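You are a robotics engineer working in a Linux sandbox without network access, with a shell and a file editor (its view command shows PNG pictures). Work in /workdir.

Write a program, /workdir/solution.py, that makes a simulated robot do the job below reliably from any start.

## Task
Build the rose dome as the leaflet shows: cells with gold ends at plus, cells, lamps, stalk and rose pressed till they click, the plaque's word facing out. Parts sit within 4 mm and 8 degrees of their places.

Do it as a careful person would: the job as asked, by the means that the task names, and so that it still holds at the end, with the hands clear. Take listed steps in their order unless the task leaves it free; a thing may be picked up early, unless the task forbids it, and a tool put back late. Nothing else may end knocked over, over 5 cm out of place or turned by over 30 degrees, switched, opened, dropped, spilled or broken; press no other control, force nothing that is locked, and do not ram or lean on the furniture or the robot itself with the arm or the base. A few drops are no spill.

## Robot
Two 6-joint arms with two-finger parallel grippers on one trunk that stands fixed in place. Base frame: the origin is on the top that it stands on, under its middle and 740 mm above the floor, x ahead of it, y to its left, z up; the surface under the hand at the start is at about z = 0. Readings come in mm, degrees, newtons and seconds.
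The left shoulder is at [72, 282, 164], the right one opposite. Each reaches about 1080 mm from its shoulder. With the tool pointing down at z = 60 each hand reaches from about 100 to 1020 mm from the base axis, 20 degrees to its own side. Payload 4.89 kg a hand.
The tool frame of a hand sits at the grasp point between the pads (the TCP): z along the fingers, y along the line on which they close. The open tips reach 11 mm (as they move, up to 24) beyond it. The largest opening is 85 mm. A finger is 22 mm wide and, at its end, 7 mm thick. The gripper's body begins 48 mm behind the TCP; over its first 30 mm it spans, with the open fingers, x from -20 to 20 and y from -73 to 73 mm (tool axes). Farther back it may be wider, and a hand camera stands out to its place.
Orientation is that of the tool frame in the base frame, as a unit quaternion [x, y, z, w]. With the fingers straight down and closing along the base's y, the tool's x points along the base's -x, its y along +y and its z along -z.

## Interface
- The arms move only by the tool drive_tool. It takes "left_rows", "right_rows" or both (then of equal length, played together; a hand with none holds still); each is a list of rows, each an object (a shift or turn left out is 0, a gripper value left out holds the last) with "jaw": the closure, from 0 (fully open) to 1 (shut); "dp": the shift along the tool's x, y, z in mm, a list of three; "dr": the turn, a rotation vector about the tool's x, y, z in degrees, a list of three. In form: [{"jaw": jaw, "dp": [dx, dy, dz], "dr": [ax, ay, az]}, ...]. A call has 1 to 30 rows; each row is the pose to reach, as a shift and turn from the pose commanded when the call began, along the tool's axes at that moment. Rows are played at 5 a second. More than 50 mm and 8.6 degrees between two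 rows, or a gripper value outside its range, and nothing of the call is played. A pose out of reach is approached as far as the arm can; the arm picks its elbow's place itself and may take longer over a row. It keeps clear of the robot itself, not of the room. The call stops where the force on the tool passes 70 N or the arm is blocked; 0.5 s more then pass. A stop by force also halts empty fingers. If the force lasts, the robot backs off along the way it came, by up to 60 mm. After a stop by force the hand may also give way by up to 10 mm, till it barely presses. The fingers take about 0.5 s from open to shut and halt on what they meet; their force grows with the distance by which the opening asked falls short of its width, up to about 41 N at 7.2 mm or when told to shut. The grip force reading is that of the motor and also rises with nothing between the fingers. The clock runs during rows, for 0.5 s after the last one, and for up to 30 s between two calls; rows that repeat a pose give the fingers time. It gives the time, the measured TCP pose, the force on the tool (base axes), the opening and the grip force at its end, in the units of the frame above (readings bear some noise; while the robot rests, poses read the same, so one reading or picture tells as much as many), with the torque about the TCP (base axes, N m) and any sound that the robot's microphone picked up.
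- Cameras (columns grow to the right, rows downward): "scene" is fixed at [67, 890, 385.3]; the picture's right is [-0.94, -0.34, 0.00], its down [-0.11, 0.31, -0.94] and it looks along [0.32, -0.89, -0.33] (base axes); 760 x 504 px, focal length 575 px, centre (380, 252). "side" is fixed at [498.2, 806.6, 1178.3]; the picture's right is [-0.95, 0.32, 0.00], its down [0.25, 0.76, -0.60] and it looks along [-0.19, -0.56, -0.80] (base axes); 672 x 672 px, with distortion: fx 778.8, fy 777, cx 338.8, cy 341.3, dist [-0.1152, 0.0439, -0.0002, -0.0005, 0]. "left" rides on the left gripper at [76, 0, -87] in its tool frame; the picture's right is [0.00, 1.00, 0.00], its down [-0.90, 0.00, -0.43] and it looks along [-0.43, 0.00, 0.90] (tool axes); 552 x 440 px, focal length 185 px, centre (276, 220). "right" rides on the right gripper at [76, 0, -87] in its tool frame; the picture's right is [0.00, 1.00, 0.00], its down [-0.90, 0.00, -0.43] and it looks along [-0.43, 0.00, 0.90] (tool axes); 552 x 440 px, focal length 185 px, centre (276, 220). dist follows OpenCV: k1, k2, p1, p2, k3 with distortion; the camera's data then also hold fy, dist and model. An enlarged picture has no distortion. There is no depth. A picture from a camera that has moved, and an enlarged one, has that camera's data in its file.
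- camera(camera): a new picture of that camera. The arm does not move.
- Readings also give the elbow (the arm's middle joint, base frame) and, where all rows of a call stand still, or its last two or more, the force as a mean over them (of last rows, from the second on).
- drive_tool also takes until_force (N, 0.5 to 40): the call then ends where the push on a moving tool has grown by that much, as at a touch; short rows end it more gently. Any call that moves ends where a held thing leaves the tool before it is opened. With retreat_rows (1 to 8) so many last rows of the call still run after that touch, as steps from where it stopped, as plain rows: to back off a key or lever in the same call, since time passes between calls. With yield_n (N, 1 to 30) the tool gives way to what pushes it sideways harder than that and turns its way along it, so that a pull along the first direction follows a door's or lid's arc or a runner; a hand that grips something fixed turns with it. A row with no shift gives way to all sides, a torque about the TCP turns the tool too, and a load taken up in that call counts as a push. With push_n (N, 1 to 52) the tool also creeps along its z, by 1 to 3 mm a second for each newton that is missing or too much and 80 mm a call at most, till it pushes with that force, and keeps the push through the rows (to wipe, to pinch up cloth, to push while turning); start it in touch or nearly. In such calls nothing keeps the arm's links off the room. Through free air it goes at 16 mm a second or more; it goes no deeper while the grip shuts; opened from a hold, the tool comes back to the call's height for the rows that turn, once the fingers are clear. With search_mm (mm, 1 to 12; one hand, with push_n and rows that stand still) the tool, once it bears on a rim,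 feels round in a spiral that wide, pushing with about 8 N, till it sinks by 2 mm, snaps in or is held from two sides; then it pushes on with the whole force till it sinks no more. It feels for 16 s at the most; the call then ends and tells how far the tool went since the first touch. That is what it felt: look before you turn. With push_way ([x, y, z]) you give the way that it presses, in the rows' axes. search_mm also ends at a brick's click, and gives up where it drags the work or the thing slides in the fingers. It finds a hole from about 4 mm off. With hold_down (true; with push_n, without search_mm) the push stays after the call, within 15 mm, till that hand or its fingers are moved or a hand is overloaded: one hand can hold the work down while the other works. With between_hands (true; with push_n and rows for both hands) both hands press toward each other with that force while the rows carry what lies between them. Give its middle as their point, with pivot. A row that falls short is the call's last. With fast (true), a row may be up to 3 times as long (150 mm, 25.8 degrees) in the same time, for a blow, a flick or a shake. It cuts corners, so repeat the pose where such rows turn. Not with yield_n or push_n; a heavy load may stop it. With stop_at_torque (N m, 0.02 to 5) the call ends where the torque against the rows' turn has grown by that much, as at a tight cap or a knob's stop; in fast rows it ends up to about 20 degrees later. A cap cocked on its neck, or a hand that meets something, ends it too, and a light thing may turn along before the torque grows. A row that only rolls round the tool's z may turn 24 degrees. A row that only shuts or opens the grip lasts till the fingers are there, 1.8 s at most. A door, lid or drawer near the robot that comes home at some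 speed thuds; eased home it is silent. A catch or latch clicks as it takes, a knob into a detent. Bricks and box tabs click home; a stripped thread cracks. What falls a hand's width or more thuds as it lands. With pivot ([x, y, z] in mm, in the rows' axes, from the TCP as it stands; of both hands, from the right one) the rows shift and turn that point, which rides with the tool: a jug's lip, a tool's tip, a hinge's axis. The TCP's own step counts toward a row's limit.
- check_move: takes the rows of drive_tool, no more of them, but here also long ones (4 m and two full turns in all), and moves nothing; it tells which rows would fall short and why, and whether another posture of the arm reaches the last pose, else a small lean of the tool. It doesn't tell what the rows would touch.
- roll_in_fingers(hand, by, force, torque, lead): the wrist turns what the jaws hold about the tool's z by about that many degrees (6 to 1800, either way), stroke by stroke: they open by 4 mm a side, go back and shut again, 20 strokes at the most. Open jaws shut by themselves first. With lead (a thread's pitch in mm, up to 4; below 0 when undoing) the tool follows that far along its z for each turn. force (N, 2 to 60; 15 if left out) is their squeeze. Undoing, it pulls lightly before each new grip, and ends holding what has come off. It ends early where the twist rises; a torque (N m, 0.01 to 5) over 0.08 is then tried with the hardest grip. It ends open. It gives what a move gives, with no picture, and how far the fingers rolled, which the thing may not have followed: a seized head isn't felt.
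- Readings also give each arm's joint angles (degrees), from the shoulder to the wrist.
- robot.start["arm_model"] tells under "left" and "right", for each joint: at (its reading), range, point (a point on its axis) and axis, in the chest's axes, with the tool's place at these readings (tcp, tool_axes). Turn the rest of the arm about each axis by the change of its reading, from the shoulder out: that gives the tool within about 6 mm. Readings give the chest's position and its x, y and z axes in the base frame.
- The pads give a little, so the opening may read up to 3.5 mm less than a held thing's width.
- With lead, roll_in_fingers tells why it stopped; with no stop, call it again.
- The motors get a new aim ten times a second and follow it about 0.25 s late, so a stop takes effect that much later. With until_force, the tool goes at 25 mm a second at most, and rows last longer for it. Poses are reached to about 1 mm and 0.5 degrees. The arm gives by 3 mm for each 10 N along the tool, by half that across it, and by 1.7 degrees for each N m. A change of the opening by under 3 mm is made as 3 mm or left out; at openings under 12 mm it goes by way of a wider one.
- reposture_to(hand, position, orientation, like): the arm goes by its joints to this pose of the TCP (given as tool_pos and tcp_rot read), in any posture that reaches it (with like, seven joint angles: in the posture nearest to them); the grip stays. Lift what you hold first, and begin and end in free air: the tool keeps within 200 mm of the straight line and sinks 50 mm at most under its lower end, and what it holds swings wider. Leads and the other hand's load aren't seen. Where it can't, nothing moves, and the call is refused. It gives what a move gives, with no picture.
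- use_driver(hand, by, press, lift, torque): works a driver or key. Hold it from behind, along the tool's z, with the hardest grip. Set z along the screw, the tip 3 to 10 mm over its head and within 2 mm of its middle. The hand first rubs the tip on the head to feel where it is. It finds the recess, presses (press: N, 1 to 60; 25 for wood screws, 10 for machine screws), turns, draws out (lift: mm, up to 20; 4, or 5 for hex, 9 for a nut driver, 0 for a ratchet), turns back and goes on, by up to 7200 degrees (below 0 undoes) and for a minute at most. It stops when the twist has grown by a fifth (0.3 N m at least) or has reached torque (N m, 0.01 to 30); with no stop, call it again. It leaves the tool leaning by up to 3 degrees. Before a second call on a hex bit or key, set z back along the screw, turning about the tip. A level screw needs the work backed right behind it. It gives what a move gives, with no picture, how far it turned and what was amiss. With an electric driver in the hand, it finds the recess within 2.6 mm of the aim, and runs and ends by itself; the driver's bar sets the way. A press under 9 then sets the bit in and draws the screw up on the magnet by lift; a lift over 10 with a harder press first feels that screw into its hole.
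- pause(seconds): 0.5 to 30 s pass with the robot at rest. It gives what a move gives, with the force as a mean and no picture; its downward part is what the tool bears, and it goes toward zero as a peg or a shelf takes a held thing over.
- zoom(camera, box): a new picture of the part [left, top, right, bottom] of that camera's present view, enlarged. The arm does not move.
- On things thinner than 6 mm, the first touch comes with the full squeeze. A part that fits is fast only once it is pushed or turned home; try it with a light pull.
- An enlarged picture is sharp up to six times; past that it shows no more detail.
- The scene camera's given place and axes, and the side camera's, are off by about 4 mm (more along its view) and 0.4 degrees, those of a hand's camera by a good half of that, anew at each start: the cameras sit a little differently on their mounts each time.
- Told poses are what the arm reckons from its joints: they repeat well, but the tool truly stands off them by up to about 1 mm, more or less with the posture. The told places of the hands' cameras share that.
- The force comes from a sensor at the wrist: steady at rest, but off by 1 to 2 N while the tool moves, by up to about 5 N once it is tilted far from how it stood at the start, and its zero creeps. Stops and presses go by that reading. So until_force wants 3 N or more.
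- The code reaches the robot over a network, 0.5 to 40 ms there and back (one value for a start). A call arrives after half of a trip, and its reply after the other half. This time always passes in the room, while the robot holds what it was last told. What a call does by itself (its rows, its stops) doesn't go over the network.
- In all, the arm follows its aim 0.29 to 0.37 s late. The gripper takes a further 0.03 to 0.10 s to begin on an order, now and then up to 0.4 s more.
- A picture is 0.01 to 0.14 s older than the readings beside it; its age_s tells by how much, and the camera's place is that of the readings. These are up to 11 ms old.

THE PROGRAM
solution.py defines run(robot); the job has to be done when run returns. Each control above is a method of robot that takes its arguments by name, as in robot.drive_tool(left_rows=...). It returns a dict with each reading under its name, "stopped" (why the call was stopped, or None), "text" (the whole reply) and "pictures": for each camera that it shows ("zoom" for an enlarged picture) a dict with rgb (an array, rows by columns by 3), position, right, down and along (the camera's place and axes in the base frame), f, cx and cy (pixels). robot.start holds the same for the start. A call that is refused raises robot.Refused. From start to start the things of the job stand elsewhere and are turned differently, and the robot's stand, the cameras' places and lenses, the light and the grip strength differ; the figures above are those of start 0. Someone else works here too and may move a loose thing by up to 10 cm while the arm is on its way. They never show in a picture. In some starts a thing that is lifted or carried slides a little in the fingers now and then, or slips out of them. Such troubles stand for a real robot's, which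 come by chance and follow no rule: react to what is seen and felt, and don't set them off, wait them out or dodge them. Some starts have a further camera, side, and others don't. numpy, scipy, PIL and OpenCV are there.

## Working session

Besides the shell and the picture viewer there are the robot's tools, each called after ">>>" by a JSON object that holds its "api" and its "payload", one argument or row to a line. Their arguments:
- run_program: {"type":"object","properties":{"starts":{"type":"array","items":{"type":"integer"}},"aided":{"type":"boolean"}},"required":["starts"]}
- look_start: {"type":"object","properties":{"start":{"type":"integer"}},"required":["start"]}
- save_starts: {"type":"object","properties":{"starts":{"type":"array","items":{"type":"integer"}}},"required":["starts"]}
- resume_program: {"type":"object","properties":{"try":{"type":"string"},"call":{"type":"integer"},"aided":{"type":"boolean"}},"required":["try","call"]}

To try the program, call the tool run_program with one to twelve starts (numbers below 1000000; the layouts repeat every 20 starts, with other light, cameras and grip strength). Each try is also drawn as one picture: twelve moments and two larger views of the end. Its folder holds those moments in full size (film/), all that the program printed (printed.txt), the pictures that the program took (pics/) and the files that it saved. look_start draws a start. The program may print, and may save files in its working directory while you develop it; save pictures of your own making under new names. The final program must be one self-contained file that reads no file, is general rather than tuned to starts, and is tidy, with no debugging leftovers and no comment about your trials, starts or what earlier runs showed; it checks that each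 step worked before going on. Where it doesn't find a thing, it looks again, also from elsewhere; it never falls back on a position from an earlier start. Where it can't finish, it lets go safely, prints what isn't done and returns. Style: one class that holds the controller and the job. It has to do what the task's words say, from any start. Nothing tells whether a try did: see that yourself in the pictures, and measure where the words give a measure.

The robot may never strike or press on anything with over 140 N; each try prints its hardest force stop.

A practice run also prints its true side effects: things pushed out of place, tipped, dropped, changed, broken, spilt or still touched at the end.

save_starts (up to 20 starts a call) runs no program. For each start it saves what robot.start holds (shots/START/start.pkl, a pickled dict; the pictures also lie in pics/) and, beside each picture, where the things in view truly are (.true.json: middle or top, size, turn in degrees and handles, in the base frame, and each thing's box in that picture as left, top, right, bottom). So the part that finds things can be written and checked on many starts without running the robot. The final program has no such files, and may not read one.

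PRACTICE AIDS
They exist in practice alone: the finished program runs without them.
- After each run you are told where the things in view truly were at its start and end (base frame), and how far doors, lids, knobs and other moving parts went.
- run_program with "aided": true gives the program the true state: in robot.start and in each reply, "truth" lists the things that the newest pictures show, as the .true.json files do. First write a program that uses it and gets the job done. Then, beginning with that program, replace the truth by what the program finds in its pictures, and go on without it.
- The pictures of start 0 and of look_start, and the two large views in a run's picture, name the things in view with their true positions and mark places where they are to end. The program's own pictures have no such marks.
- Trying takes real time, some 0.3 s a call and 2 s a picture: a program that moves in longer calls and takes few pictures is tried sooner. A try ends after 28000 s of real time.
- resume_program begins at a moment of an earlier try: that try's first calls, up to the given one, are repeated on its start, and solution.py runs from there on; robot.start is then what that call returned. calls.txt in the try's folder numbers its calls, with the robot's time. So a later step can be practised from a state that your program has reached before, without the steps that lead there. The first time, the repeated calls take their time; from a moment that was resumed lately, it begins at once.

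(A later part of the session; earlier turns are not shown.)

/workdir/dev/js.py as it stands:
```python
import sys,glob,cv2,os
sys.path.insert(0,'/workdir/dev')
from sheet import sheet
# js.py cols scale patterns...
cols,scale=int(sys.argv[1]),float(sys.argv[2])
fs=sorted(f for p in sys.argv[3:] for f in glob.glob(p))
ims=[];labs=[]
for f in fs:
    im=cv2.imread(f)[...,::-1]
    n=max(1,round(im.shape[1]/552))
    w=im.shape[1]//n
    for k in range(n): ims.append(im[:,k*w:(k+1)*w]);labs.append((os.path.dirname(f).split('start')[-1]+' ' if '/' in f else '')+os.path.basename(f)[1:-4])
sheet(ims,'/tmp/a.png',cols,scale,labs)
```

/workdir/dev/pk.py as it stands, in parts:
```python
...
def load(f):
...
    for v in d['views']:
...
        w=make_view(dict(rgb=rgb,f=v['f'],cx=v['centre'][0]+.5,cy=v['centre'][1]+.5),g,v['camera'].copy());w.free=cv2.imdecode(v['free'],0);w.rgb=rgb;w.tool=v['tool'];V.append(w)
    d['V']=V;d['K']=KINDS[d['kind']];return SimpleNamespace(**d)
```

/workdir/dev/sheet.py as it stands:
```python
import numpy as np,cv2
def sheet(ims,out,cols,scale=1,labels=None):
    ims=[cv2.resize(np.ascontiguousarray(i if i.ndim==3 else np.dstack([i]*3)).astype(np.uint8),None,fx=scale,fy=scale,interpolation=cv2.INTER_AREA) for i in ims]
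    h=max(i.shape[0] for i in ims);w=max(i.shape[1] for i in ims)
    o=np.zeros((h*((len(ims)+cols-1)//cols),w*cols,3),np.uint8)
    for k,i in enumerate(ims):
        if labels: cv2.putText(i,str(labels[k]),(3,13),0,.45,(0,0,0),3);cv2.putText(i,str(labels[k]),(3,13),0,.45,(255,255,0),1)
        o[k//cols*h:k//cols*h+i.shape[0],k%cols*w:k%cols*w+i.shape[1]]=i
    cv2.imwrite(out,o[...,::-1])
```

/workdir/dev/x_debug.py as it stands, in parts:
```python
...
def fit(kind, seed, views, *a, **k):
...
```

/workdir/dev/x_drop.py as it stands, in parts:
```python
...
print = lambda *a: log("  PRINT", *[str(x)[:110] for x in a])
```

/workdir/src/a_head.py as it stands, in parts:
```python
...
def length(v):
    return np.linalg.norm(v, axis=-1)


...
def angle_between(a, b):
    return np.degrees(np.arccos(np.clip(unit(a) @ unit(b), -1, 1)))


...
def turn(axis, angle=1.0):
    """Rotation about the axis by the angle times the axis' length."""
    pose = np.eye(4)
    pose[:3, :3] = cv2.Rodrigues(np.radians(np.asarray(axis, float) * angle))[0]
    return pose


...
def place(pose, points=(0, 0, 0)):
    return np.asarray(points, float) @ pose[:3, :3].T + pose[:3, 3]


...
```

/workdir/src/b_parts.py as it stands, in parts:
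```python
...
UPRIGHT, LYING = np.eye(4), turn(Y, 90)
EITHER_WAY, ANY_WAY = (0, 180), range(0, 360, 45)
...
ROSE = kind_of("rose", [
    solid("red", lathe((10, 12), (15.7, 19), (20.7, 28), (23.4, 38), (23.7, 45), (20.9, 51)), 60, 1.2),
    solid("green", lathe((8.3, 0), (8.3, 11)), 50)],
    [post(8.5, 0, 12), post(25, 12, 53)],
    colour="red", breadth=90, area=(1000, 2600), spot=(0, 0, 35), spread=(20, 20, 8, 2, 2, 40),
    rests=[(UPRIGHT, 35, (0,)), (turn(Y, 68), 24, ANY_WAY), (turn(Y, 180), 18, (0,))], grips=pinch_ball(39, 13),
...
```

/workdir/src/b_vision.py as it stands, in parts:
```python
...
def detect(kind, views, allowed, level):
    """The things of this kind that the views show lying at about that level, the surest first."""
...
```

>>> {"api": "run_program", "payload": {
  "starts": [69,70,76,77,78],
  "aided": true
}}

```text
start 69: the program ran to its end; ended at 2068 s after 1542 calls; force stops 0; side effects: none; picture: runs/044_start69/film.png
truly, at the start (base frame, mm): dome base middle [321.0, 94.0, 15.0], turned 178.0 degrees; moss deck middle [365.0, 374.0, 17.0], turned -173.0 degrees; rose leaf collar middle [437.0, -81.0, 17.0], turned -17.0 degrees; brass plaque middle [259.0, -220.0, 22.0], turned -90.0 degrees; clear dome middle [477.0, -195.0, 88.0], turned -12.0 degrees; battery cell middle [212.0, 407.0, 15.0], turned -81.0 degrees; battery cell middle [226.0, 318.0, 15.0], turned -81.0 degrees; lamp plug middle [483.0, 338.0, 15.0], turned 163.0 degrees; lamp plug middle [352.0, 266.0, 15.0], turned 48.0 degrees; rose stalk middle [339.0, -105.0, 48.0], turned -90.0 degrees; velvet rose head middle [95.0, -63.0, 27.0], turned 130.0 degrees; rose dome leaflet middle [635.0, 105.0, 133.0], turned -90.0 degrees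; rose dome trimmings board middle [364.0, -180.0, 11.0], turned -90.0 degrees; rose dome parts board middle [326.0, 379.0, 10.0], turned -81.0 degrees
truly, at the end (base frame, mm): dome base middle [325.0, 90.0, 15.0], turned 179.0 degrees; moss deck middle [461.0, 180.0, 9.0], turned 180.0 degrees; rose leaf collar middle [437.0, -81.0, 17.0], turned -17.0 degrees; brass plaque middle [259.0, -220.0, 22.0], turned -90.0 degrees; clear dome middle [477.0, -195.0, 88.0], turned -12.0 degrees; battery cell middle [326.0, 104.0, 19.0], turned 179.0 degrees; battery cell middle [325.0, 48.0, 19.0], turned 179.0 degrees; lamp plug middle [566.0, 383.0, 7.0], turned -141.0 degrees; lamp plug middle [352.0, 266.0, 15.0], turned 48.0 degrees; rose stalk middle [339.0, -105.0, 48.0], turned -90.0 degrees; velvet rose head middle [95.0, -63.0, 27.0], turned 130.0 degrees

start 70: the program ran to its end; ended at 2122 s after 1574 calls; force stops 0; side effects: none; picture: runs/044_start70/film.png
truly, at the start (base frame, mm): dome base middle [267.0, 10.0, 15.0], turned -80.0 degrees; moss deck middle [388.0, 341.0, 17.0], turned -166.0 degrees; rose leaf collar middle [285.0, -397.0, 17.0], turned -177.0 degrees; brass plaque middle [230.0, -305.0, 22.0], turned -102.0 degrees; clear dome middle [429.0, -292.0, 88.0], turned 5.0 degrees; battery cell middle [211.0, 339.0, 15.0], turned -91.0 degrees; battery cell middle [209.0, 249.0, 15.0], turned -91.0 degrees; lamp plug middle [392.0, 257.0, 15.0], turned 72.0 degrees; lamp plug middle [329.0, 248.0, 15.0], turned -71.0 degrees; rose stalk middle [332.0, -209.0, 48.0], turned -102.0 degrees; velvet rose head middle [122.0, -194.0, 27.0], turned 147.0 degrees; rose dome leaflet middle [631.0, 34.0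, 133.0], turned -89.0 degrees; rose dome parts board middle [319.0, 292.0, 10.0], turned -91.0 degrees
truly, at the end (base frame, mm): dome base middle [271.0, 6.0, 15.0], turned -81.0 degrees; moss deck middle [421.0, 60.0, 9.0], turned -180.0 degrees; rose leaf collar middle [285.0, -397.0, 17.0], turned -177.0 degrees; brass plaque middle [230.0, -305.0, 22.0], turned -102.0 degrees; clear dome middle [429.0, -292.0, 88.0], turned 5.0 degrees; battery cell middle [257.0, 4.0, 19.0], turned -81.0 degrees; battery cell middle [312.0, 12.0, 19.0], turned -82.0 degrees; lamp plug middle [392.0, 257.0, 15.0], turned 72.0 degrees; lamp plug middle [329.0, 248.0, 15.0], turned -71.0 degrees; rose stalk middle [332.0, -209.0, 48.0], turned -102.0 degrees; velvet rose head middle [122.0, -194.0, 27.0], turned 147.0 degrees

start 76: the program ran to its end; ended at 1926 s after 1542 calls; force stops 0; side effects: none; picture: runs/044_start76/film.png
truly, at the start (base frame, mm): dome base middle [390.0, -59.0, 15.0], turned 71.0 degrees; moss deck middle [446.0, 266.0, 17.0], turned -154.0 degrees; rose leaf collar middle [439.0, -235.0, 17.0], turned -145.0 degrees; brass plaque middle [255.0, -379.0, 22.0], turned -91.0 degrees; clear dome middle [441.0, -378.0, 88.0], turned 164.0 degrees; battery cell middle [255.0, 279.0, 15.0], turned -91.0 degrees; battery cell middle [253.0, 189.0, 15.0], turned -91.0 degrees; lamp plug middle [329.0, 320.0, 15.0], turned 81.0 degrees; lamp plug middle [296.0, 334.0, 15.0], turned -8.0 degrees; rose stalk middle [337.0, -266.0, 48.0], turned -91.0 degrees; velvet rose head middle [248.0, -237.0, 35.0], turned -26.0 degrees; rose dome leaflet middle [636.0, -72.0, 133.0], turned -90.0 degrees; rose dome trimmings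 board middle [361.0, -341.0, 11.0], turned -91.0 degrees; rose dome parts board middle [363.0, 232.0, 10.0], turned -91.0 degrees
truly, at the end (base frame, mm): dome base middle [389.0, -60.0, 15.0], turned 71.0 degrees; moss deck middle [375.0, -56.0, 33.0], turned 71.0 degrees; rose leaf collar middle [376.0, -56.0, 63.0], turned -108.0 degrees; brass plaque middle [450.0, -77.0, 25.0], turned 73.0 degrees; clear dome middle [374.0, -55.0, 104.0], turned -154.0 degrees; battery cell middle [403.0, -64.0, 14.0], turned 71.0 degrees; battery cell middle [350.0, -46.0, 13.0], turned 71.0 degrees; lamp plug middle [365.0, -89.0, 35.0], turned -120.0 degrees; lamp plug middle [388.0, -21.0, 35.0], turned 107.0 degrees; rose stalk middle [375.0, -56.0, 57.0], turned -73.0 degrees; velvet rose head middle [373.0, -58.0, 112.0], turned -53.0 degrees

start 77: the program ran to its end; ended at 1905 s after 1461 calls; force stops 0; side effects: none; picture: runs/044_start77/film.png
truly, at the start (base frame, mm): dome base middle [320.0, 58.0, 15.0], turned 37.0 degrees; moss deck middle [388.0, 254.0, 17.0], turned 95.0 degrees; rose leaf collar middle [317.0, -357.0, 15.0], turned 105.0 degrees; brass plaque middle [255.0, -270.0, 22.0], turned -90.0 degrees; clear dome middle [457.0, -247.0, 88.0], turned 85.0 degrees; battery cell middle [248.0, 412.0, 15.0], turned -97.0 degrees; battery cell middle [237.0, 323.0, 15.0], turned -97.0 degrees; lamp plug middle [390.0, 361.0, 15.0], turned -122.0 degrees; lamp plug middle [281.0, 405.0, 15.0], turned -129.0 degrees; rose stalk middle [335.0, -155.0, 48.0], turned -90.0 degrees; velvet rose head middle [166.0, -188.0, 27.0], turned 20.0 degrees; rose dome leaflet middle [637.0, 19.0, 133.0], turned -90.0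 degrees; rose dome trimmings board middle [360.0, -230.0, 11.0], turned -90.0 degrees; rose dome parts board middle [350.0, 354.0, 10.0], turned -97.0 degrees
truly, at the end (base frame, mm): dome base middle [319.0, 58.0, 15.0], turned 37.0 degrees; moss deck middle [309.0, 68.0, 33.0], turned -143.0 degrees; rose leaf collar middle [311.0, 69.0, 63.0], turned 77.0 degrees; brass plaque middle [358.0, 10.0, 26.0], turned 38.0 degrees; clear dome middle [304.0, 69.0, 110.0], turned 136.0 degrees; battery cell middle [294.0, 91.0, 13.0], turned 37.0 degrees; battery cell middle [328.0, 46.0, 13.0], turned 38.0 degrees; lamp plug middle [282.0, 47.0, 35.0], turned 155.0 degrees; lamp plug middle [340.0, 90.0, 35.0], turned -113.0 degrees; rose stalk middle [311.0, 68.0, 57.0], turned -46.0 degrees; velvet rose head middle [313.0, 68.0, 112.0], turned 114.0 degrees

start 78: the program ran to its end; ended at 1891 s after 1381 calls; force stops 0; side effects: none; picture: runs/044_start78/film.png
truly, at the start (base frame, mm): dome base middle [324.0, 11.0, 15.0], turned -98.0 degrees; moss deck middle [334.0, 218.0, 17.0], turned 23.0 degrees; rose leaf collar middle [321.0, -344.0, 17.0], turned 30.0 degrees; brass plaque middle [244.0, -273.0, 22.0], turned -88.0 degrees; clear dome middle [425.0, -186.0, 88.0], turned 164.0 degrees; battery cell middle [239.0, 382.0, 15.0], turned -109.0 degrees; battery cell middle [210.0, 297.0, 15.0], turned -109.0 degrees; lamp plug middle [409.0, 399.0, 15.0], turned 32.0 degrees; lamp plug middle [336.0, 401.0, 15.0], turned 22.0 degrees; rose stalk middle [320.0, -155.0, 48.0], turned -88.0 degrees; velvet rose head middle [175.0, -179.0, 27.0], turned 42.0 degrees; rose dome leaflet middle [639.0, 35.0, 133.0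], turned -90.0 degrees; rose dome parts board middle [328.0, 305.0, 10.0], turned -109.0 degrees; rose dome trimmings board middle [348.0, -229.0, 11.0], turned -88.0 degrees
truly, at the end (base frame, mm): dome base middle [329.0, 10.0, 15.0], turned -98.0 degrees; moss deck middle [381.0, 260.0, 17.0], turned 0.0 degrees; rose leaf collar middle [321.0, -344.0, 17.0], turned 30.0 degrees; brass plaque middle [244.0, -273.0, 22.0], turned -88.0 degrees; clear dome middle [425.0, -186.0, 88.0], turned 164.0 degrees; battery cell middle [315.0, 12.0, 19.0], turned -98.0 degrees; battery cell middle [370.0, 4.0, 13.0], turned -99.0 degrees; lamp plug middle [409.0, 399.0, 15.0], turned 32.0 degrees; lamp plug middle [336.0, 400.0, 15.0], turned 22.0 degrees; rose stalk middle [320.0, -155.0, 48.0], turned -88.0 degrees; velvet rose head middle [175.0, -179.0, 27.0], turned 42.0 degrees
```

```bash
cd /workdir; for r in 69 70 76 77 78; do echo == $r $(grep -o "wall -[0-9]*" runs/044_start$r/log.txt); grep -E "@@|PRINT" runs/044_start$r/log.txt | grep -v "on purpose" | sed 's/  PRINT Trying again://; s/  @@//' | cut -c1-120 | uniq -c | sed 's/^ *1 //; s/^ *//' | paste -sd'|' | sed 's/| DROP/\nDROP/g'; done
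```

```text
== 69 wall -665
DROP rim cell ['[-0.2 27.2 19.6] r27 tilt 27', '[ 119.  -322.8   14.6] r344 tilt 11']|6  the cell does not click home|FAILED the cell could not be fitted|left cell ['[-0.6 29.  19. ] r29 tilt 18', '[ 118.7 -325.    15. ] r346 tilt 11']|DROP hover cell ['[-0.4 28.5 18.8] r29 tilt 18', '[ -0.1 -27.5  19.8] r27 tilt 58']|2  the cell does not click home|the cell can't be taken as it lies|the cell does not click home|2  the cell can't be taken as it lies|FAILED the cell could not be fitted|left cell ['[ -1.1 -27.   19.1] r27 tilt 40', '[-0.5 29.  19.1] r29 tilt 18']|DROP overhead deck ['[ 1.2 -1.  38.1] r2 tilt 6']|3  the deck does not go into its place|the deck is no longer where it was|2  the deck does not go into its place|FAILED the deck could not be fitted|left deck ['[-133.7 -106.4    9.2] r171 tilt 0']|PRINT Giving up: the deck could not be fitted|PRINT Not fitted: cell, cell, deck, lamp, lamp, stalk, collar, rose, plaque, dome
== 70 wall -770
DROP hover cell ['[ 0.5 28.4 20. ] r28 tilt 14', '[-333.2  -13.3   15. ] r333 tilt 11']|6  the cell does not click home|FAILED the cell could not be fitted|left cell ['[ 0.8 28.1 18.4] r28 tilt 21', '[-333.8  -16.6   14.4] r334 tilt 11']|DROP overhead cell ['[  0.7 -28.6  19.4] r29 tilt 31', '[ 0.8 28.1 18.4] r28 tilt 21']|6  the cell does not click home|FAILED the cell could not be fitted|left cell ['[ 1.1 28.5 20. ] r28 tilt 21', '[  0.8 -27.1  19. ] r27 tilt 41']|DROP lift deck ['[-312.8  152.8   17. ] r348 tilt 0']|the deck is no longer where it was|5  the deck does not go into its place|FAILED the deck could not be fitted|left deck ['[-30.4 143.2   9.1] r146 tilt 0']|PRINT Giving up: the deck could not be fitted|PRINT Not fitted: cell, cell, deck, lamp, lamp, stalk, collar, rose, plaque, dome
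== 76 wall -815
DROP overhead cell ['[276.  223.2  15. ] r355 tilt 11', '[-0.4 27.2 19. ] r27 tilt 10']|ok cell|DROP lift cell ['[-0.4 26.7 13.2] r27 tilt 13', '[274.6 225.6  15.2] r355 tilt 28']|ok cell|DROP carry deck ['[191.   -7.2  16.9] r191 tilt 0']|ok deck|DROP rim lamp ['[342.2 200.4  15. ] r397 tilt 90', '[-39.8   0.6  43. ] r40 tilt 27']|ok lamp|DROP hover lamp ['[41.8 34.1 34. ] r54 tilt 89', '[-36.6  -1.9  35. ] r37 tilt 0']|ok lamp|DROP overhead stalk ['[-0.1 -0.  67.2] r0 tilt 0']|ok stalk|DROP lift collar ['[-151.7 -118.    17.1] r192 tilt 0']|ok collar|DROP carry rose ['[-96.3  17.6  27.1] r98 tilt 28']|the rose is not where it seemed to be|the rose does not go into its place|2  the rose is no longer where it was|the rose does not go into its place|ok rose|DROP rim plaque ['[  2.5 -83.4  29.2] r83 tilt 16']|5  the plaque is not where it seemed to be|the plaque can't be taken as it lies|FAILED the plaque could not be fitted|left plaque ['[  2.8 -78.   25.2] r78 tilt 48']|DROP hover dome ['[ -1.3   1.7 103.7] r2 tilt 0']|ok dome|PRINT Not fitted: plaque
== 77 wall -715
DROP lift cell ['[ 92.8 249.7  15. ] r266 tilt 21', '[158.  311.9  15. ] r350 tilt 11']|ok cell|DROP carry cell ['[ 0.1 28.6 13.4] r29 tilt 36', '[ 76.  111.6   7.4] r135 tilt 69']|ok cell|DROP rim deck ['[ 4.   1.2 39. ] r4 tilt 0']|ok deck|DROP hover lamp ['[-46.3  -8.4  34.7] r47 tilt 90', '[184.3 282.3  14.7] r337 tilt 90']|ok lamp|DROP overhead lamp ['[-35.6  -0.8  34.8] r36 tilt 1', '[103.4 -20.9   6.8] r105 tilt 90']|ok lamp|DROP lift stalk ['[-114.2 -194.    48.3] r225 tilt 0']|ok stalk|DROP carry collar ['[-168.1 -299.4   17.2] r343 tilt 0']|ok collar|DROP rim rose ['[127.4  71.6  19.9] r146 tilt 73']|ok rose|DROP hover plaque ['[  2.9 -74.3  26. ] r74 tilt 44']|6  the plaque can't be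 taken as it lies|FAILED the plaque could not be fitted|left plaque ['[  2.9 -74.3  26. ] r74 tilt 44']|DROP overhead dome ['[ -3.4   3.3 110. ] r5 tilt 2']|FAILED the dome could not be fitted|left dome ['[ -5.    4.6 110. ] r7 tilt 2']|PRINT Not fitted: plaque, dome
== 78 wall -720
DROP carry cell ['[-356.3 -146.8   15. ] r385 tilt 11', '[-105.8  -66.6    7. ] r125 tilt 180']|ok cell|DROP rim cell ['[ 0.6 29.  14.1] r29 tilt 158', '[  0.2 -26.6  20.1] r27 tilt 13']|6  the cell does not click home|FAILED the cell could not be fitted|left cell ['[  0.2 -27.3  19. ] r27 tilt 17', '[ 0.8 28.3 14. ] r28 tilt 158']|DROP hover deck ['[-1.2  4.8 38. ] r5 tilt 6']|4  the deck does not go into its place|the deck is no longer where it was|the deck does not go into its place|FAILED the deck could not be fitted|left deck ['[-254.3    4.7   17. ] r254 tilt 0']|PRINT Giving up: the deck could not be fitted|PRINT Not fitted: cell, deck, lamp, lamp, stalk, collar, rose, plaque, dome
```

```bash
cd /workdir; awk '/DROP hover cell/{f=1} f' runs/044_start70/log.txt | grep -v -E "check:|update_th|-> dome" | head -52 | cut -c1-150; echo; grep -m1 -A14 "press_from_above left cell" runs/041_start60/log.txt | cut -c1-120; grep -m1 "went_in cell" runs/041_start60/log.txt
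```

```text
  @@ DROP hover cell ['[ 0.5 28.4 20. ] r28 tilt 14', '[-333.2  -13.3   15. ] r333 tilt 11']
  !! insert let fall on purpose: cell
  !! fetch let fall on purpose: cell
  PRINT Trying again: let fall on purpose: cell
#81 t115 r105 recover cell
#83 t122 r107 fetch cell
#89 t126 r114 search_base cell
  #98 search_base cell sup 0.68 moved [-1.3  0.2  1.1] [-0.1  8.2 -0.1] [307.9  16.4  17.8] err [-0.1 -0.6 -2.2] tilt 98.2/14
  #107 examine cell sup 0.8 moved [ 0.1 -0.3 -0.3] [-1.3 -1.2 -1.9] [308.   17.1  19.8] err [ 0.   0.1 -0.2] tilt 103.9/14
  #107 examine cell sup 0.8 moved [ 0.  0. -0.] [-0. -0.  0.] [308.   17.1  19.8] err [-0.   0.1 -0.2] tilt 103.8/14
#107 t149 r131 secure cell
  #108 refit_base base sup 0.81 moved [-0.2  0.4  0.2] [ 0.  0. -0.] [266.9  10.7  15.2] err [-0.1  0.7  0.2] tilt 0.0/0 dyaw -0.4
  #109 in_place cell sup 0.72 moved [-0.  -1.5  1.1] [-1.4 10.   1.4] [306.6  16.3  17.8] err [-1.4 -0.7 -2.2] tilt 100.0/14
#109 t149 r132 press_from_above left cell
    #111 l [308.5  18.1  71.1] F [0.  0.  0.4] w 85.1 0.0  
    #112 l [308.4  18.   71. ] F [-0.3  0.2  0.8] w 0.0 28.8  
    #113 l [307.9  17.8  51.1] F [0.3 0.4 0.6] w 0.0 28.9  TOUCH
    #114 l [307.9  17.8  51. ] F [-0.9  1.6  5.8] w 0.0 28.9  
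    #115 l [307.9  17.8  50.9] F [-2.2  2.5 11.1] w 0.0 29.1  
    #116 l [307.8  17.8  50.9] F [-3.2  3.3 16.6] w 0.0 29.0  
    #117 l [308.5  16.6  50.1] F [-2.9  0.5 20.6] w 0.0 29.0  
    #118 l [308.5  16.6  50.1] F [-3.6  1.3 23.4] w 0.0 29.1  
    #119 l [308.6  16.6  50. ] F [-4.4  2.5 28.7] w 0.0 29.1  
    #120 l [308.6  16.6  49.9] F [-5.7  3.3 34. ] w 0.0 29.6  
    #121 l [308.7  16.6  49.8] F [-6.6  4.4 39.6] w 0.0 29.1  
    #122 l [308.7  16.5  49.7] F [-7.5  5.2 44.6] w 0.0 29.5  
    #123 l [308.8  16.5  49.6] F [-8.9  6.1 50.1] w 0.0 29.3  
    #124 l [308.7  16.6  49.9] F [-9.5  7.2 55.1] w 0.0 29.4  
#124 t183 r167 let_go left 0
    #125 l [308.9  16.4  50.4] F [ 0.4 -2.3  4.5] w 0.0 29.1  
    #126 l [308.9  16.4  50.4] F [ 0.9 -2.3  4.4] w 0.0 29.4  
    #127 l [307.8  17.8  93.6] F [-0.2  0.2 -0.1] w 0.0 29.1  
  !! secure the cell does not click home
  PRINT Trying again: the cell does not click home
#127 t189 r173 recover cell
#129 t192 r175 fetch cell
#135 t198 r183 search_base cell
  #144 search_base cell sup 0.66 moved [-1.7  0.   1.2] [-0.6  7.  -0. ] [308.1  16.4  18.4] err [ 0.1 -0.6 -0.6] tilt 97.0/14
  #153 examine cell sup 0.8 moved [ 1.1 -0.4  0.2] [-1.1 -1.9  6.4] [308.   17.   19.3] err [ 0.  -0.   0.3] tilt 104.0/14
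  #153 examine cell sup 0.78 moved [ 0. -0.  0.] [ 0.   0.1 -2.1] [308.1  17.   19.3] err [ 0.1 -0.   0.3] tilt 104.1/14
#153 t221 r202 secure cell
  #154 refit_base base sup 0.78 moved [0.3 0.3 0.4] [ 0.  -0.  -0.2] [267.2  10.5  15.4] err [0.2 0.5 0.4] tilt 0.0/0 dyaw -0.5
  #155 in_place cell sup 0.72 moved [ 0.2 -1.4  0.9] [-1.5 10.   1.5] [307.   16.3  17.6] err [-1.  -0.7 -1.4] tilt 100.0/14
#155 t221 r203 press_from_above left cell
    #157 l [307.9  17.3  70.8] F [-0.1  0.   0.6] w 85.1 0.0  
    #158 l [307.9  17.3  70.8] F [-0.2  0.3  0.4] w 0.0 30.7  
    #159 l [308.2  17.2  50.8] F [0.  0.2 0.6] w 0.0 30.6  TOUCH
    #160 l [308.2  17.1  50.7] F [-0.9  1.2  5.6] w 0.0 30.5  
    #161 l [308.2  17.1  50.6] F [-2.   2.4 11. ] w 0.0 30.6  
    #162 l [308.2  17.1  50.5] F [-3.2  3.2 16.5] w 0.0 30.5  
    #163 l [309.   16.3  50.2] F [-2.3  0.5 20.1] w 0.0 30.2  
    #164 l [309.   16.3  50.1] F [-2.9  1.2 23.9] w 0.0 30.4  

  went_in cell touch 4.15 end [-0.1 -0.3  4.1] F -0.3  True
```

```bash
cd /workdir; python3 dev/js.py 3 0.8 'runs/044_start70/v0107*' 'runs/044_start70/v0098*'; grep -h -A8 "press_from_above . *[a-z]* cell" runs/041_start6[0-3]/log.txt | head -12 | cut -c1-100; grep -h "went_in cell" runs/041*/log.txt | cut -c1-80 | head
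```

```text
#112 t138 r124 press_from_above right cell
    #114 r [314.7  37.5  70.7] F [0.2 0.5 1. ] w 17.9 0.1  
    #115 r [314.7  37.5  70.7] F [0.1 0.5 0.7] w 0.0 26.0  
    #116 r [315.6  38.4  49.2] F [0.  0.1 0.7] w 0.0 25.9  TOUCH
    #117 r [315.5  37.9  48.8] F [-0.3 -0.7  3.5] w 0.0 22.5  
    #118 r [316.4  38.   47.8] F [ 0.  -0.7  6.4] w 0.0 23.3  
    #119 r [316.7  38.3  45. ] F [ 0.1 -0.1  3.8] w 0.0 26.2 snap 
#119 t149 r133 let_go right 0
    #120 r [316.7  38.3  45. ] F [ 0.4 -0.2  4. ] w 0.0 26.2  
--
#173 t224 r196 press_from_above right cell
    #175 r [266.6  12.1  70.9] F [-0.4  0.3  0.6] w 17.6 0.1  
  went_in cell touch 4.15 end [-0.1 -0.3  4.1] F -0.3  True
  went_in cell touch 4.01 end [ 0.5 -0.3  4. ] F -0.4  True
  went_in cell touch 4.59 end [0.1 0.4 4.6] F 0.2  True
  went_in cell touch 5.38 end [0.1 0.7 5.4] F -0.2  True
  went_in cell touch 5.83 end [ 0.1 -0.1  5.8] F -0.1  True
  went_in cell touch 4.36 end [ 0.3 -0.5  4.4] F -1.0  True
  went_in cell touch 4.11 end [0.4 0.3 4.1] F -1.5  True
  went_in cell touch 4.39 end [ 0.1 -0.3  4.4] F -0.4  True
  went_in cell touch 5.14 end [-0.1 -0.1  5.1] F 0.4  True
  went_in cell touch 3.83 end [ 0.5 -0.2  3.8] F -0.4  True
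```

View /tmp/a.png

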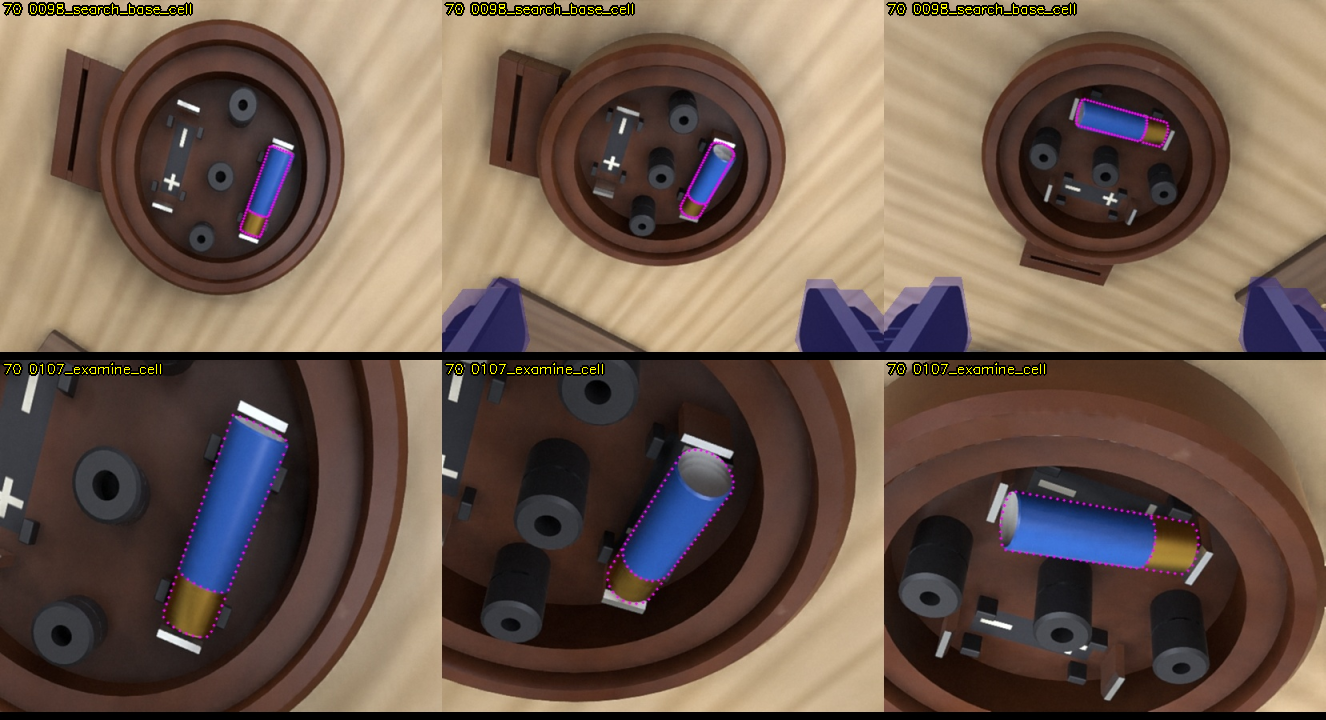

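```bash
cd /workdir; awk '/DROP overhead dome/{f=1} f' runs/044_start77/log.txt | grep -v -E "^    (#|check)|update_th|refit" | head -24 | cut -c1-150; echo; awk '/DROP carry rose/{f=1} /ok rose/{f=0} f' runs/044_start76/log.txt | grep -v -E "^    (#|check)|update_th|refit|PRINT|fetch|recover|-> dome|direct_g" | cut -c1-140 | head -60
```

```text
  @@ DROP overhead dome ['[ -3.4   3.3 110. ] r5 tilt 2']
  !! insert let fall on purpose: dome
  !! fetch let fall on purpose: dome
  PRINT Trying again: let fall on purpose: dome
#1210 t1574 r1473 recover dome
#1210 t1574 r1473 fetch dome
  -> dome[312  56 159]0.34
  -> dome[312  56 159]0.34 plaque[365  15   5]0.62
#1226 t1590 r1485 search_base dome
  #1231 search_base dome sup 0.66 moved [-3.8  5.   0.9] [1.8 1.4 0.1] [307.7  69.2 107.9] err [ 1.7  0.2 -2.1] tilt 2.3/2
  #1240 examine dome sup 0.69 moved [-0.1 -0.3  1. ] [-0.7 -0.7  0.3] [306.5  69.1 109. ] err [ 0.5  0.1 -1. ] tilt 1.4/2
  #1240 examine dome sup 0.7 moved [ 0.  0. -0.] [ 0.  -0.   0.2] [306.5  69.1 108.9] err [ 0.5  0.1 -1.1] tilt 1.4/2
#1240 t1607 r1497 direct_grasp left dome  
#1240 t1607 r1498 direct_grasp right dome  
#1240 t1607 r1498 direct_grasp left dome  6
#1240 t1607 r1498 direct_grasp right dome  6
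#1243 t1610 r1500 pick left dome 
  #1246 pick dome sup 0.65 moved [-1.1  0.6  0.4] [0.2 0.4 0. ] [305.9  69.4 109.3] err [-0.1  0.4 -0.7] tilt 1.8/2
#1250 t1624 r1513 set_down left 
#1251 t1630 r1521 let_go left 
#1254 t1635 r1526 fetch dome
  -> dome[310  55 159]0.36
  -> dome[310  55 159]0.36 plaque[365  15   5]0.62
#1268 t1645 r1536 search_base dome

  @@ DROP carry rose ['[-96.3  17.6  27.1] r98 tilt 28']
  !! insert let fall on purpose: rose
#785 t1012 r1012 search_base rose
  #794 search_base rose sup 0.11 moved [-2.   5.6 -1.4] [ 4.4  1.9 -0.1] [372.3 -54.7 113.3] err [44.3 85.3 86.3] tilt 4.8/28
  #803 examine rose sup 0.28 moved [-0.8  0.8  1.5] [ 0.6 -0.1 -0.2] [ 336.  -144.3   36.3] err [ 8.  -4.3  9.3] tilt 67.7/28
  #803 examine rose sup 0.57 moved [-0.  -0.1 -0.1] [-0.3  0.  -1.9] [ 332.3 -133.8   22.2] err [ 4.3  6.2 -4.8] tilt 1.5/28
#811 t1040 r1035 search_base rose
  #820 search_base rose sup 0.1 moved [-0.6  5.4 -2.3] [ 4.1 -0.  -0. ] [372.6 -54.2 112.5] err [44.6 85.8 85.5] tilt 4.1/28
  #829 examine rose sup 0.51 moved [ 2.  -0.5 -6.7] [-1.   0.4  5.3] [ 332.3 -134.5   23.2] err [ 4.3  5.5 -3.8] tilt 1.2/28
  #829 examine rose sup 0.56 moved [-0.1 -0.  -0.3] [0.4 0.3 5.3] [ 332.6 -134.2   21.8] err [ 4.6  5.8 -5.2] tilt 3.1/28
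  -> price 0.2 open 62 tilt 1 az 45
#831 t1061 r1056 pick right rose 
  #834 pick rose sup 0.73 moved [-0.6 -0.2 -0.2] [-0. -0.  0.] [ 331.7 -134.7   23. ] err [ 3.7  5.3 -4. ] tilt 1.2/28
#838 t1076 r1066 insert right 
  #846 check_grip rose sup 0.66 moved [ 0.4 -0.   0.7] [0.  0.2 0. ] [375.9 -54.7 141.3] err [ 4.9  3.3 -4.7] tilt 0.3/28
  taps rose 1 [-0.2  0.4 -3.5] False
  #853 check_grip rose sup 0.74 moved [-0.2 -0.1  0.4] [ 0.  -0.2  0. ] [375.7 -53.9 123.3] err [ 5.7  3.1 -5.7] tilt 0.4/27
  taps rose 1 [ 0.   0.  -3.5] False
  #860 check_grip rose sup 0.75 moved [-0.1 -0.   0.4] [-0.  0.  0.] [376.4 -54.5 123.3] err [ 5.4  3.5 -5.7] tilt 0.4/27
  taps rose 1 [ 0.3 -0.5 -3.5] False
  !! insert the rose does not go into its place
#867 t1113 r1129 set_down right 
  -> price 1.7 open 62 tilt 68 az 54
#874 t1123 r1140 let_go right 
#885 t1137 r1152 search_base rose
  #894 search_base rose sup 0.07 moved [-0.2  6.7 -1.1] [ 5.2 -0.  -0.1] [372.  -53.7 113.6] err [118.  102.3  93.6] tilt 5.2/73
  #903 examine rose sup 0.6 moved [ 2.6  0.3 -0.1] [-2.1 -0.7  0.8] [ 253.  -155.7   23.1] err [-1.   0.3  3.1] tilt 66.3/73
  #903 examine rose sup 0.61 moved [ 0.2 -0.  -0. ] [-0.3 -1.1  0.1] [ 253.1 -155.7   23. ] err [-0.9  0.3  3. ] tilt 66.6/73
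  -> price 1.7 open 62 tilt 67 az 54
#905 t1158 r1172 pick right rose 
  #908 pick rose sup 0.31 moved [0.3 0.1 0.3] [ 0.  0. -0.] [ 253.1 -155.3   22.9] err [-0.9  0.7  2.9] tilt 66.6/73
  !! pick the rose is no longer where it was
#916 t1174 r1183 search_base rose
  #925 search_base rose sup 0.09 moved [-0.6  6.8 -1.9] [ 5.4  0.1 -0.1] [371.9 -54.1 112.8] err [117.9 101.9  92.8] tilt 5.4/73
  #934 examine rose sup 0.62 moved [ 2.2 -0.5 -0.4] [-2.2 -1.1  0.8] [ 252.9 -155.6   23.5] err [-1.1  0.4  3.5] tilt 65.9/73
  #934 examine rose sup 0.61 moved [ 0.1 -0.   0.1] [-0.3 -1.1  0.1] [ 252.9 -155.4   23.4] err [-1.1  0.6  3.4] tilt 66.8/73
  -> price 1.7 open 62 tilt 66 az 54
#936 t1195 r1203 pick right rose 
  #939 pick rose sup 0.27 moved [0.2 0.  0.3] [-0.  0.  0.] [ 252.9 -155.3   23.4] err [-1.1  0.7  3.4] tilt 65.9/73
  !! pick the rose is no longer where it was
#947 t1211 r1214 search_base rose
  #956 search_base rose sup 0.06 moved [-2.9  6.8 -0.5] [ 5.5  1.8 -0.1] [371.5 -55.5 114.2] err [117.5 100.5  94.2] tilt 5.8/73
  #965 examine rose sup 0.56 moved [ 2.8 -0.1 -0.5] [-2.7 -0.9  1.1] [ 253.1 -155.9   22.9] err [-0.9  0.1  2.9] tilt 66.0/73
  #965 examine rose sup 0.58 moved [ 0.3 -0.1 -0.2] [-0.5 -1.5  0.2] [ 253.1 -155.8   22.6] err [-0.9  0.2  2.6] tilt 67.0/73
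  -> price 1.7 open 62 tilt 67 az 54
#967 t1232 r1233 pick right rose 
  #970 pick rose sup 0.38 moved [ 0.3 -0.   0.4] [ 0.1  0.  -0. ] [ 253.2 -155.3   22.5] err [-0.8  0.7  2.5] tilt 67.0/73
#974 t1248 r1247 insert right 
  #982 check_grip rose sup 0.56 moved [-1.3  0.1  0. ] [ 0.  -1.6 -0. ] [377.8 -53.8 142.1] err [-0.2  0.2  3.1] tilt 1.6/6
  taps rose 14 [-3.  -0.4 13.7] False
  #1015 check_grip rose sup 0.66 moved [-0.8 -0.1  0.3] [0.  0.9 0. ] [373.5 -54.4 140.4] err [-0.5  0.6  2.4] tilt 0.8/7
  taps rose 4 [-3.5 -2.6 -2.3] True
  #1028 check_grip rose sup 0.69 moved [-0.5 -0.   0.6] [ 0.   0.2 -0. ] [373.4 -56.3 107.8] err [0.4 0.7 1.8] tilt 0.1/6
  went_in rose touch -2.34 end [-2.4 -1.8 -4.1] F 5.8  False
  #1031 check_grip rose sup 0.73 moved [-0.5 -0.2  0.8] [ 0.  -0.2 -0. ] [373.2 -56.6 121.7] err [1.2 0.4 0.7] tilt 0.2/6
  taps rose 1 [-3.4 -2.3 -3.8] False
  !! insert the rose does not go into its place
#1038 t1331 r1393 set_down right 
  -> price 1.7 open 62 tilt 68 az 54
#1045 t1341 r1403 let_go right 
```

```bash
cd /workdir; python3 - <<'E'
import glob,cv2,numpy as np
ims=[]
for r in sorted(glob.glob('runs/04[014]_start*')):
    f=sorted(glob.glob(r+'/v*face_word_out*'))
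    for g in f[-2:] if r[-2:] in ('76','77') else f[-1:]:
        im=cv2.imread(g)[100:340,130:430];cv2.putText(im,r[-2:],(5,25),0,0.8,(255,255,255),2);ims.append(cv2.resize(im,None,fx=0.75,fy=0.75))
ims=ims[-12:]
cv2.imwrite('/tmp/a.png',np.vstack([np.hstack(ims[i:i+6]) for i in (0,6)]))
E
grep -B8 -m1 "deck is no longer" runs/044_start70/log.txt | grep -E "pick deck|examine" | cut -c1-150
```

```text
  #802 examine deck sup 0.88 moved [-0.3 -0.3 -2.1] [-0.6 -0.2  0.1] [387.6 340.9  16.7] err [-0.4 -0.1 -0.3] tilt 0.2/0 dyaw -0.3
  #802 examine deck sup 0.89 moved [ 0. -0.  0.] [ 0. -0. -0.] [387.6 340.9  16.7] err [-0.4 -0.1 -0.3] tilt 0.2/0 dyaw -0.4
  #807 pick deck sup 0.02 moved [ 0.  -0.1 -0. ] [-0.  0. -0.] [387.5 341.1  16.7] err [29.5 -6.9 -0.3] tilt 0.2/0 dyaw 0.6
```

View /tmp/a.png

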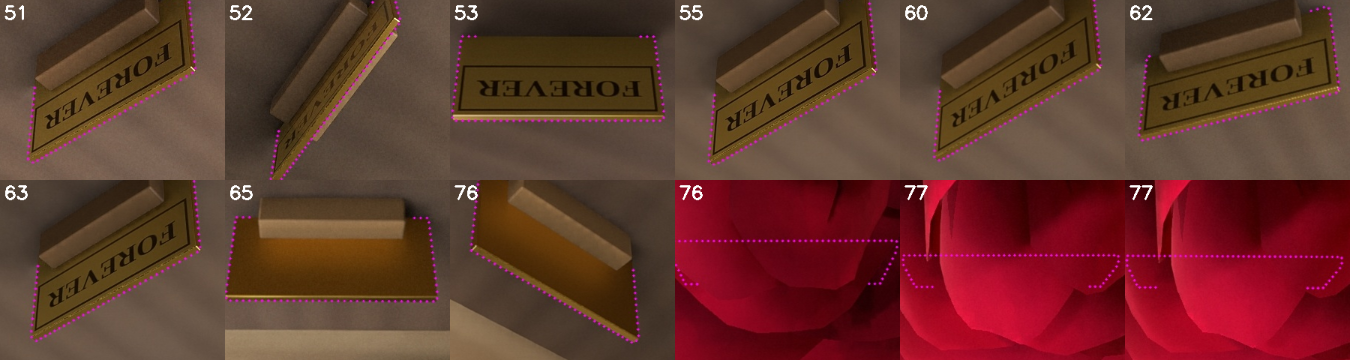

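```bash
cd /workdir; cat dev/pk.py; cat > /tmp/t5.py <<'E'
exec(open('/workdir/dev/pk.py').read())
import time
fs=sorted(glob.glob('runs/044_start7[67]/k*examine_rose.pkl'))+sorted(glob.glob('runs/041*/k*examine_rose.pkl'))+sorted(glob.glob('runs/040*/k*examine_rose.pkl'))
ROSE.spread=(20,20,8,15,15,40)
ROSE.rests=[(UPRIGHT, 35, (0,)), (turn(Y, 72), 24, ANY_WAY), (turn(Y, 30), 33, ANY_WAY),(turn(Y, 180), 18, (0,))]
for f in fs:
    d=load(f);t0=time.time()
    T=[t for t in d.truth if 'velvet' in t['name']][0]
    c=np.array(T['centre'])
    o=detect(ROSE,d.V,lambda p:length((p-c)[:2])<30,4 if c[2]<100 else 85)
    r=[fit(ROSE,t.pose,d.V,ROSE.spread) for t in o]+[fit(ROSE,d.seed,d.V,ROSE.spread)]
    print(f[9:24],T['tilt'],[(int(angle_between(p[:3,2],Z)),round(s,2),place(p,(0,0,26.5))-c) for p,s,_ in r],'%.0fs'%(time.time()-t0))
E
python3 /tmp/t5.py; grep -h -A12 "pick [a-z]* rose" runs/041*/log.txt | grep -o " w 4[0-9.]* [0-9.]*" | sort | uniq | tr '\n' ';'
```

```text
import pickle,glob,sys
exec(''.join(open('/workdir/src/'+f).read() for f in ('a_head.py','b_vision.py','b_parts.py')))
np.set_printoptions(precision=1,suppress=True,linewidth=200)
KINDS={k.name:k for k in (BASE,*PARTS)}
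TAGS = {"base": "dome base", "cell": "battery cell", "lamp": "lamp plug", "deck": "moss deck", "stalk": "rose stalk", "collar": "rose leaf collar", "rose": "velvet rose head", "plaque": "brass plaque", "dome": "clear dome"}
import re,functools
@functools.lru_cache(None)
def _hands(run): return {int(m[1]):m[2] for m in re.finditer(r'#(\d+) ([lr]) \[',open(run+'/log.txt').read())}
def hand_of(f):
    run,n=f.rsplit('/k',1);H=_hands(run);n=int(n[:4])
    k=min([k for k in H if k>n],default=max(H)) if 'examine' in f or 'face' in f else max(k for k in H if k<n)
    return {'l':'left','r':'right'}[H[k]]
CENTRE = {"base": (0, -13.5, 15), "cell": (0, 0, 0), "lamp": (0, 0, 14.5), "deck": (0, 0, 9), "stalk": (0, 0, 38), "collar": (0, 0, 8.5), "rose": (0, 0, 26.5), "plaque": (0, 0, 14), "dome": (0, 0, 80)}
def true_of(d,pose):
    c=place(pose,CENTRE[d.kind]);T=[t for t in d.truth if t['name']==TAGS[d.kind]]
    if not T: return None,None
    t=min(T,key=lambda t:length(c-t['centre']));return t,c-t['centre']
def load(f):
    d=pickle.load(open(f,'rb'));hand=d.get('hand') or hand_of(f);V=[]
    for v in d['views']:
        rgb=cv2.imdecode(v['rgb'],1);g=d['gains'][hand]
        w=make_view(dict(rgb=rgb,f=v['f'],cx=v['centre'][0]+.5,cy=v['centre'][1]+.5),g,v['camera'].copy());w.free=cv2.imdecode(v['free'],0);w.rgb=rgb;w.tool=v['tool'];V.append(w)
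    d['V']=V;d['K']=KINDS[d['kind']];return SimpleNamespace(**d)
start76/k0752_e 0 [(0, 0.75, array([-0.4, -0.2,  0.1])), (0, 0.81, array([-0.4, -0.2,  0.1]))] 0s
start76/k0803_e 28 [(28, 0.72, array([-0.2,  1.1,  0.3])), (1, 0.57, array([ 4.4,  6.2, -5. ]))] 0s
start76/k0829_e 28 [(28, 0.72, array([-0.3,  0.9, -0. ])), (3, 0.54, array([ 4.7,  5.7, -5. ]))] 0s
start76/k0903_e 73 [(30, 0.5, array([ 8.2, 11.9, -8.8])), (64, 0.57, array([-1.1,  0.2,  3.7]))] 0s
start76/k0934_e 73 [(67, 0.62, array([-1. ,  0.8,  3.2])), (66, 0.61, array([-1.1,  0.7,  3.7]))] 0s
start76/k0965_e 73 [(65, 0.59, array([-1. ,  0.2,  3.2])), (65, 0.59, array([-1.1,  0.1,  3.3]))] 0s
start76/k1074_e 73 [(68, 0.62, array([-1.6,  0.7,  2.2])), (67, 0.64, array([-1.8,  0.5,  2.4]))] 0s
start77/k0849_e 0 [(0, 0.81, array([-0. ,  0.2,  0.2])), (0, 0.79, array([-0.1,  0.1,  0.2]))] 0s
start77/k0901_e 73 [(72, 0.68, array([0.8, 0.5, 0.4])), (72, 0.69, array([0.7, 0.5, 0.4]))] 0s
start60/k0444_e 0 [(0, 0.79, array([-0.1,  0.2, -0.4])), (0, 0.79, array([-0.1,  0.2, -0.4]))] 0s
start62/k0543_e 0 [(0, 0.78, array([-0.4,  0. , -0.5])), (0, 0.77, array([-0.4,  0.1, -0.5]))] 0s
start63/k0574_e 0 [(0, 0.82, array([ 0.4,  0.5, -0.1])), (0, 0.8, array([ 0.4,  0.5, -0.1]))] 0s
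start65/k0511_e 0 [(0, 0.84, array([-0.3,  0.2,  0.2])), (0, 0.83, array([-0.3,  0.2,  0.2]))] 0s
start44/k0488_e 0 [(0, 0.77, array([ 0.1,  0. , -0.6])), (0, 0.75, array([ 0.1,  0. , -0.6]))] 0s
start47/k0454_e 0 [(0, 0.76, array([ 0.1, -0. , -0.3])), (0, 0.78, array([ 0.1, -0.1, -0.3]))] 0s
start51/k0414_e 0 [(0, 0.79, array([-0.1,  0.7, -0.7])), (0, 0.77, array([-0.1,  0.7, -0.7]))] 0s
start52/k0619_e 0 [(0, 0.82, array([ 0.9, -0.9, -0.4])), (0, 0.79, array([ 0.8, -0.9, -0.3]))] 0s
start53/k0461_e 0 [(0, 0.8, array([ 0.8,  0.6, -0.2])), (0, 0.79, array([ 0.8,  0.6, -0.3]))] 0s
start55/k0453_e 0 [(0, 0.75, array([ 0.2,  0.4, -0.1])), (0, 0.76, array([ 0.2,  0.3, -0.2]))] 0s
 w 49.2 11.4; w 49.2 11.5; w 49.2 11.6; w 49.2 11.9; w 49.2 14.4; w 49.2 14.5; w 49.2 14.9; w 49.2 15.0; w 49.3 18.3; w 49.3 18.5; w 49.3 18.8; w 49.3 19.5; w 49.3 21.2; w 49.3 21.3; w 49.3 21.4;
```

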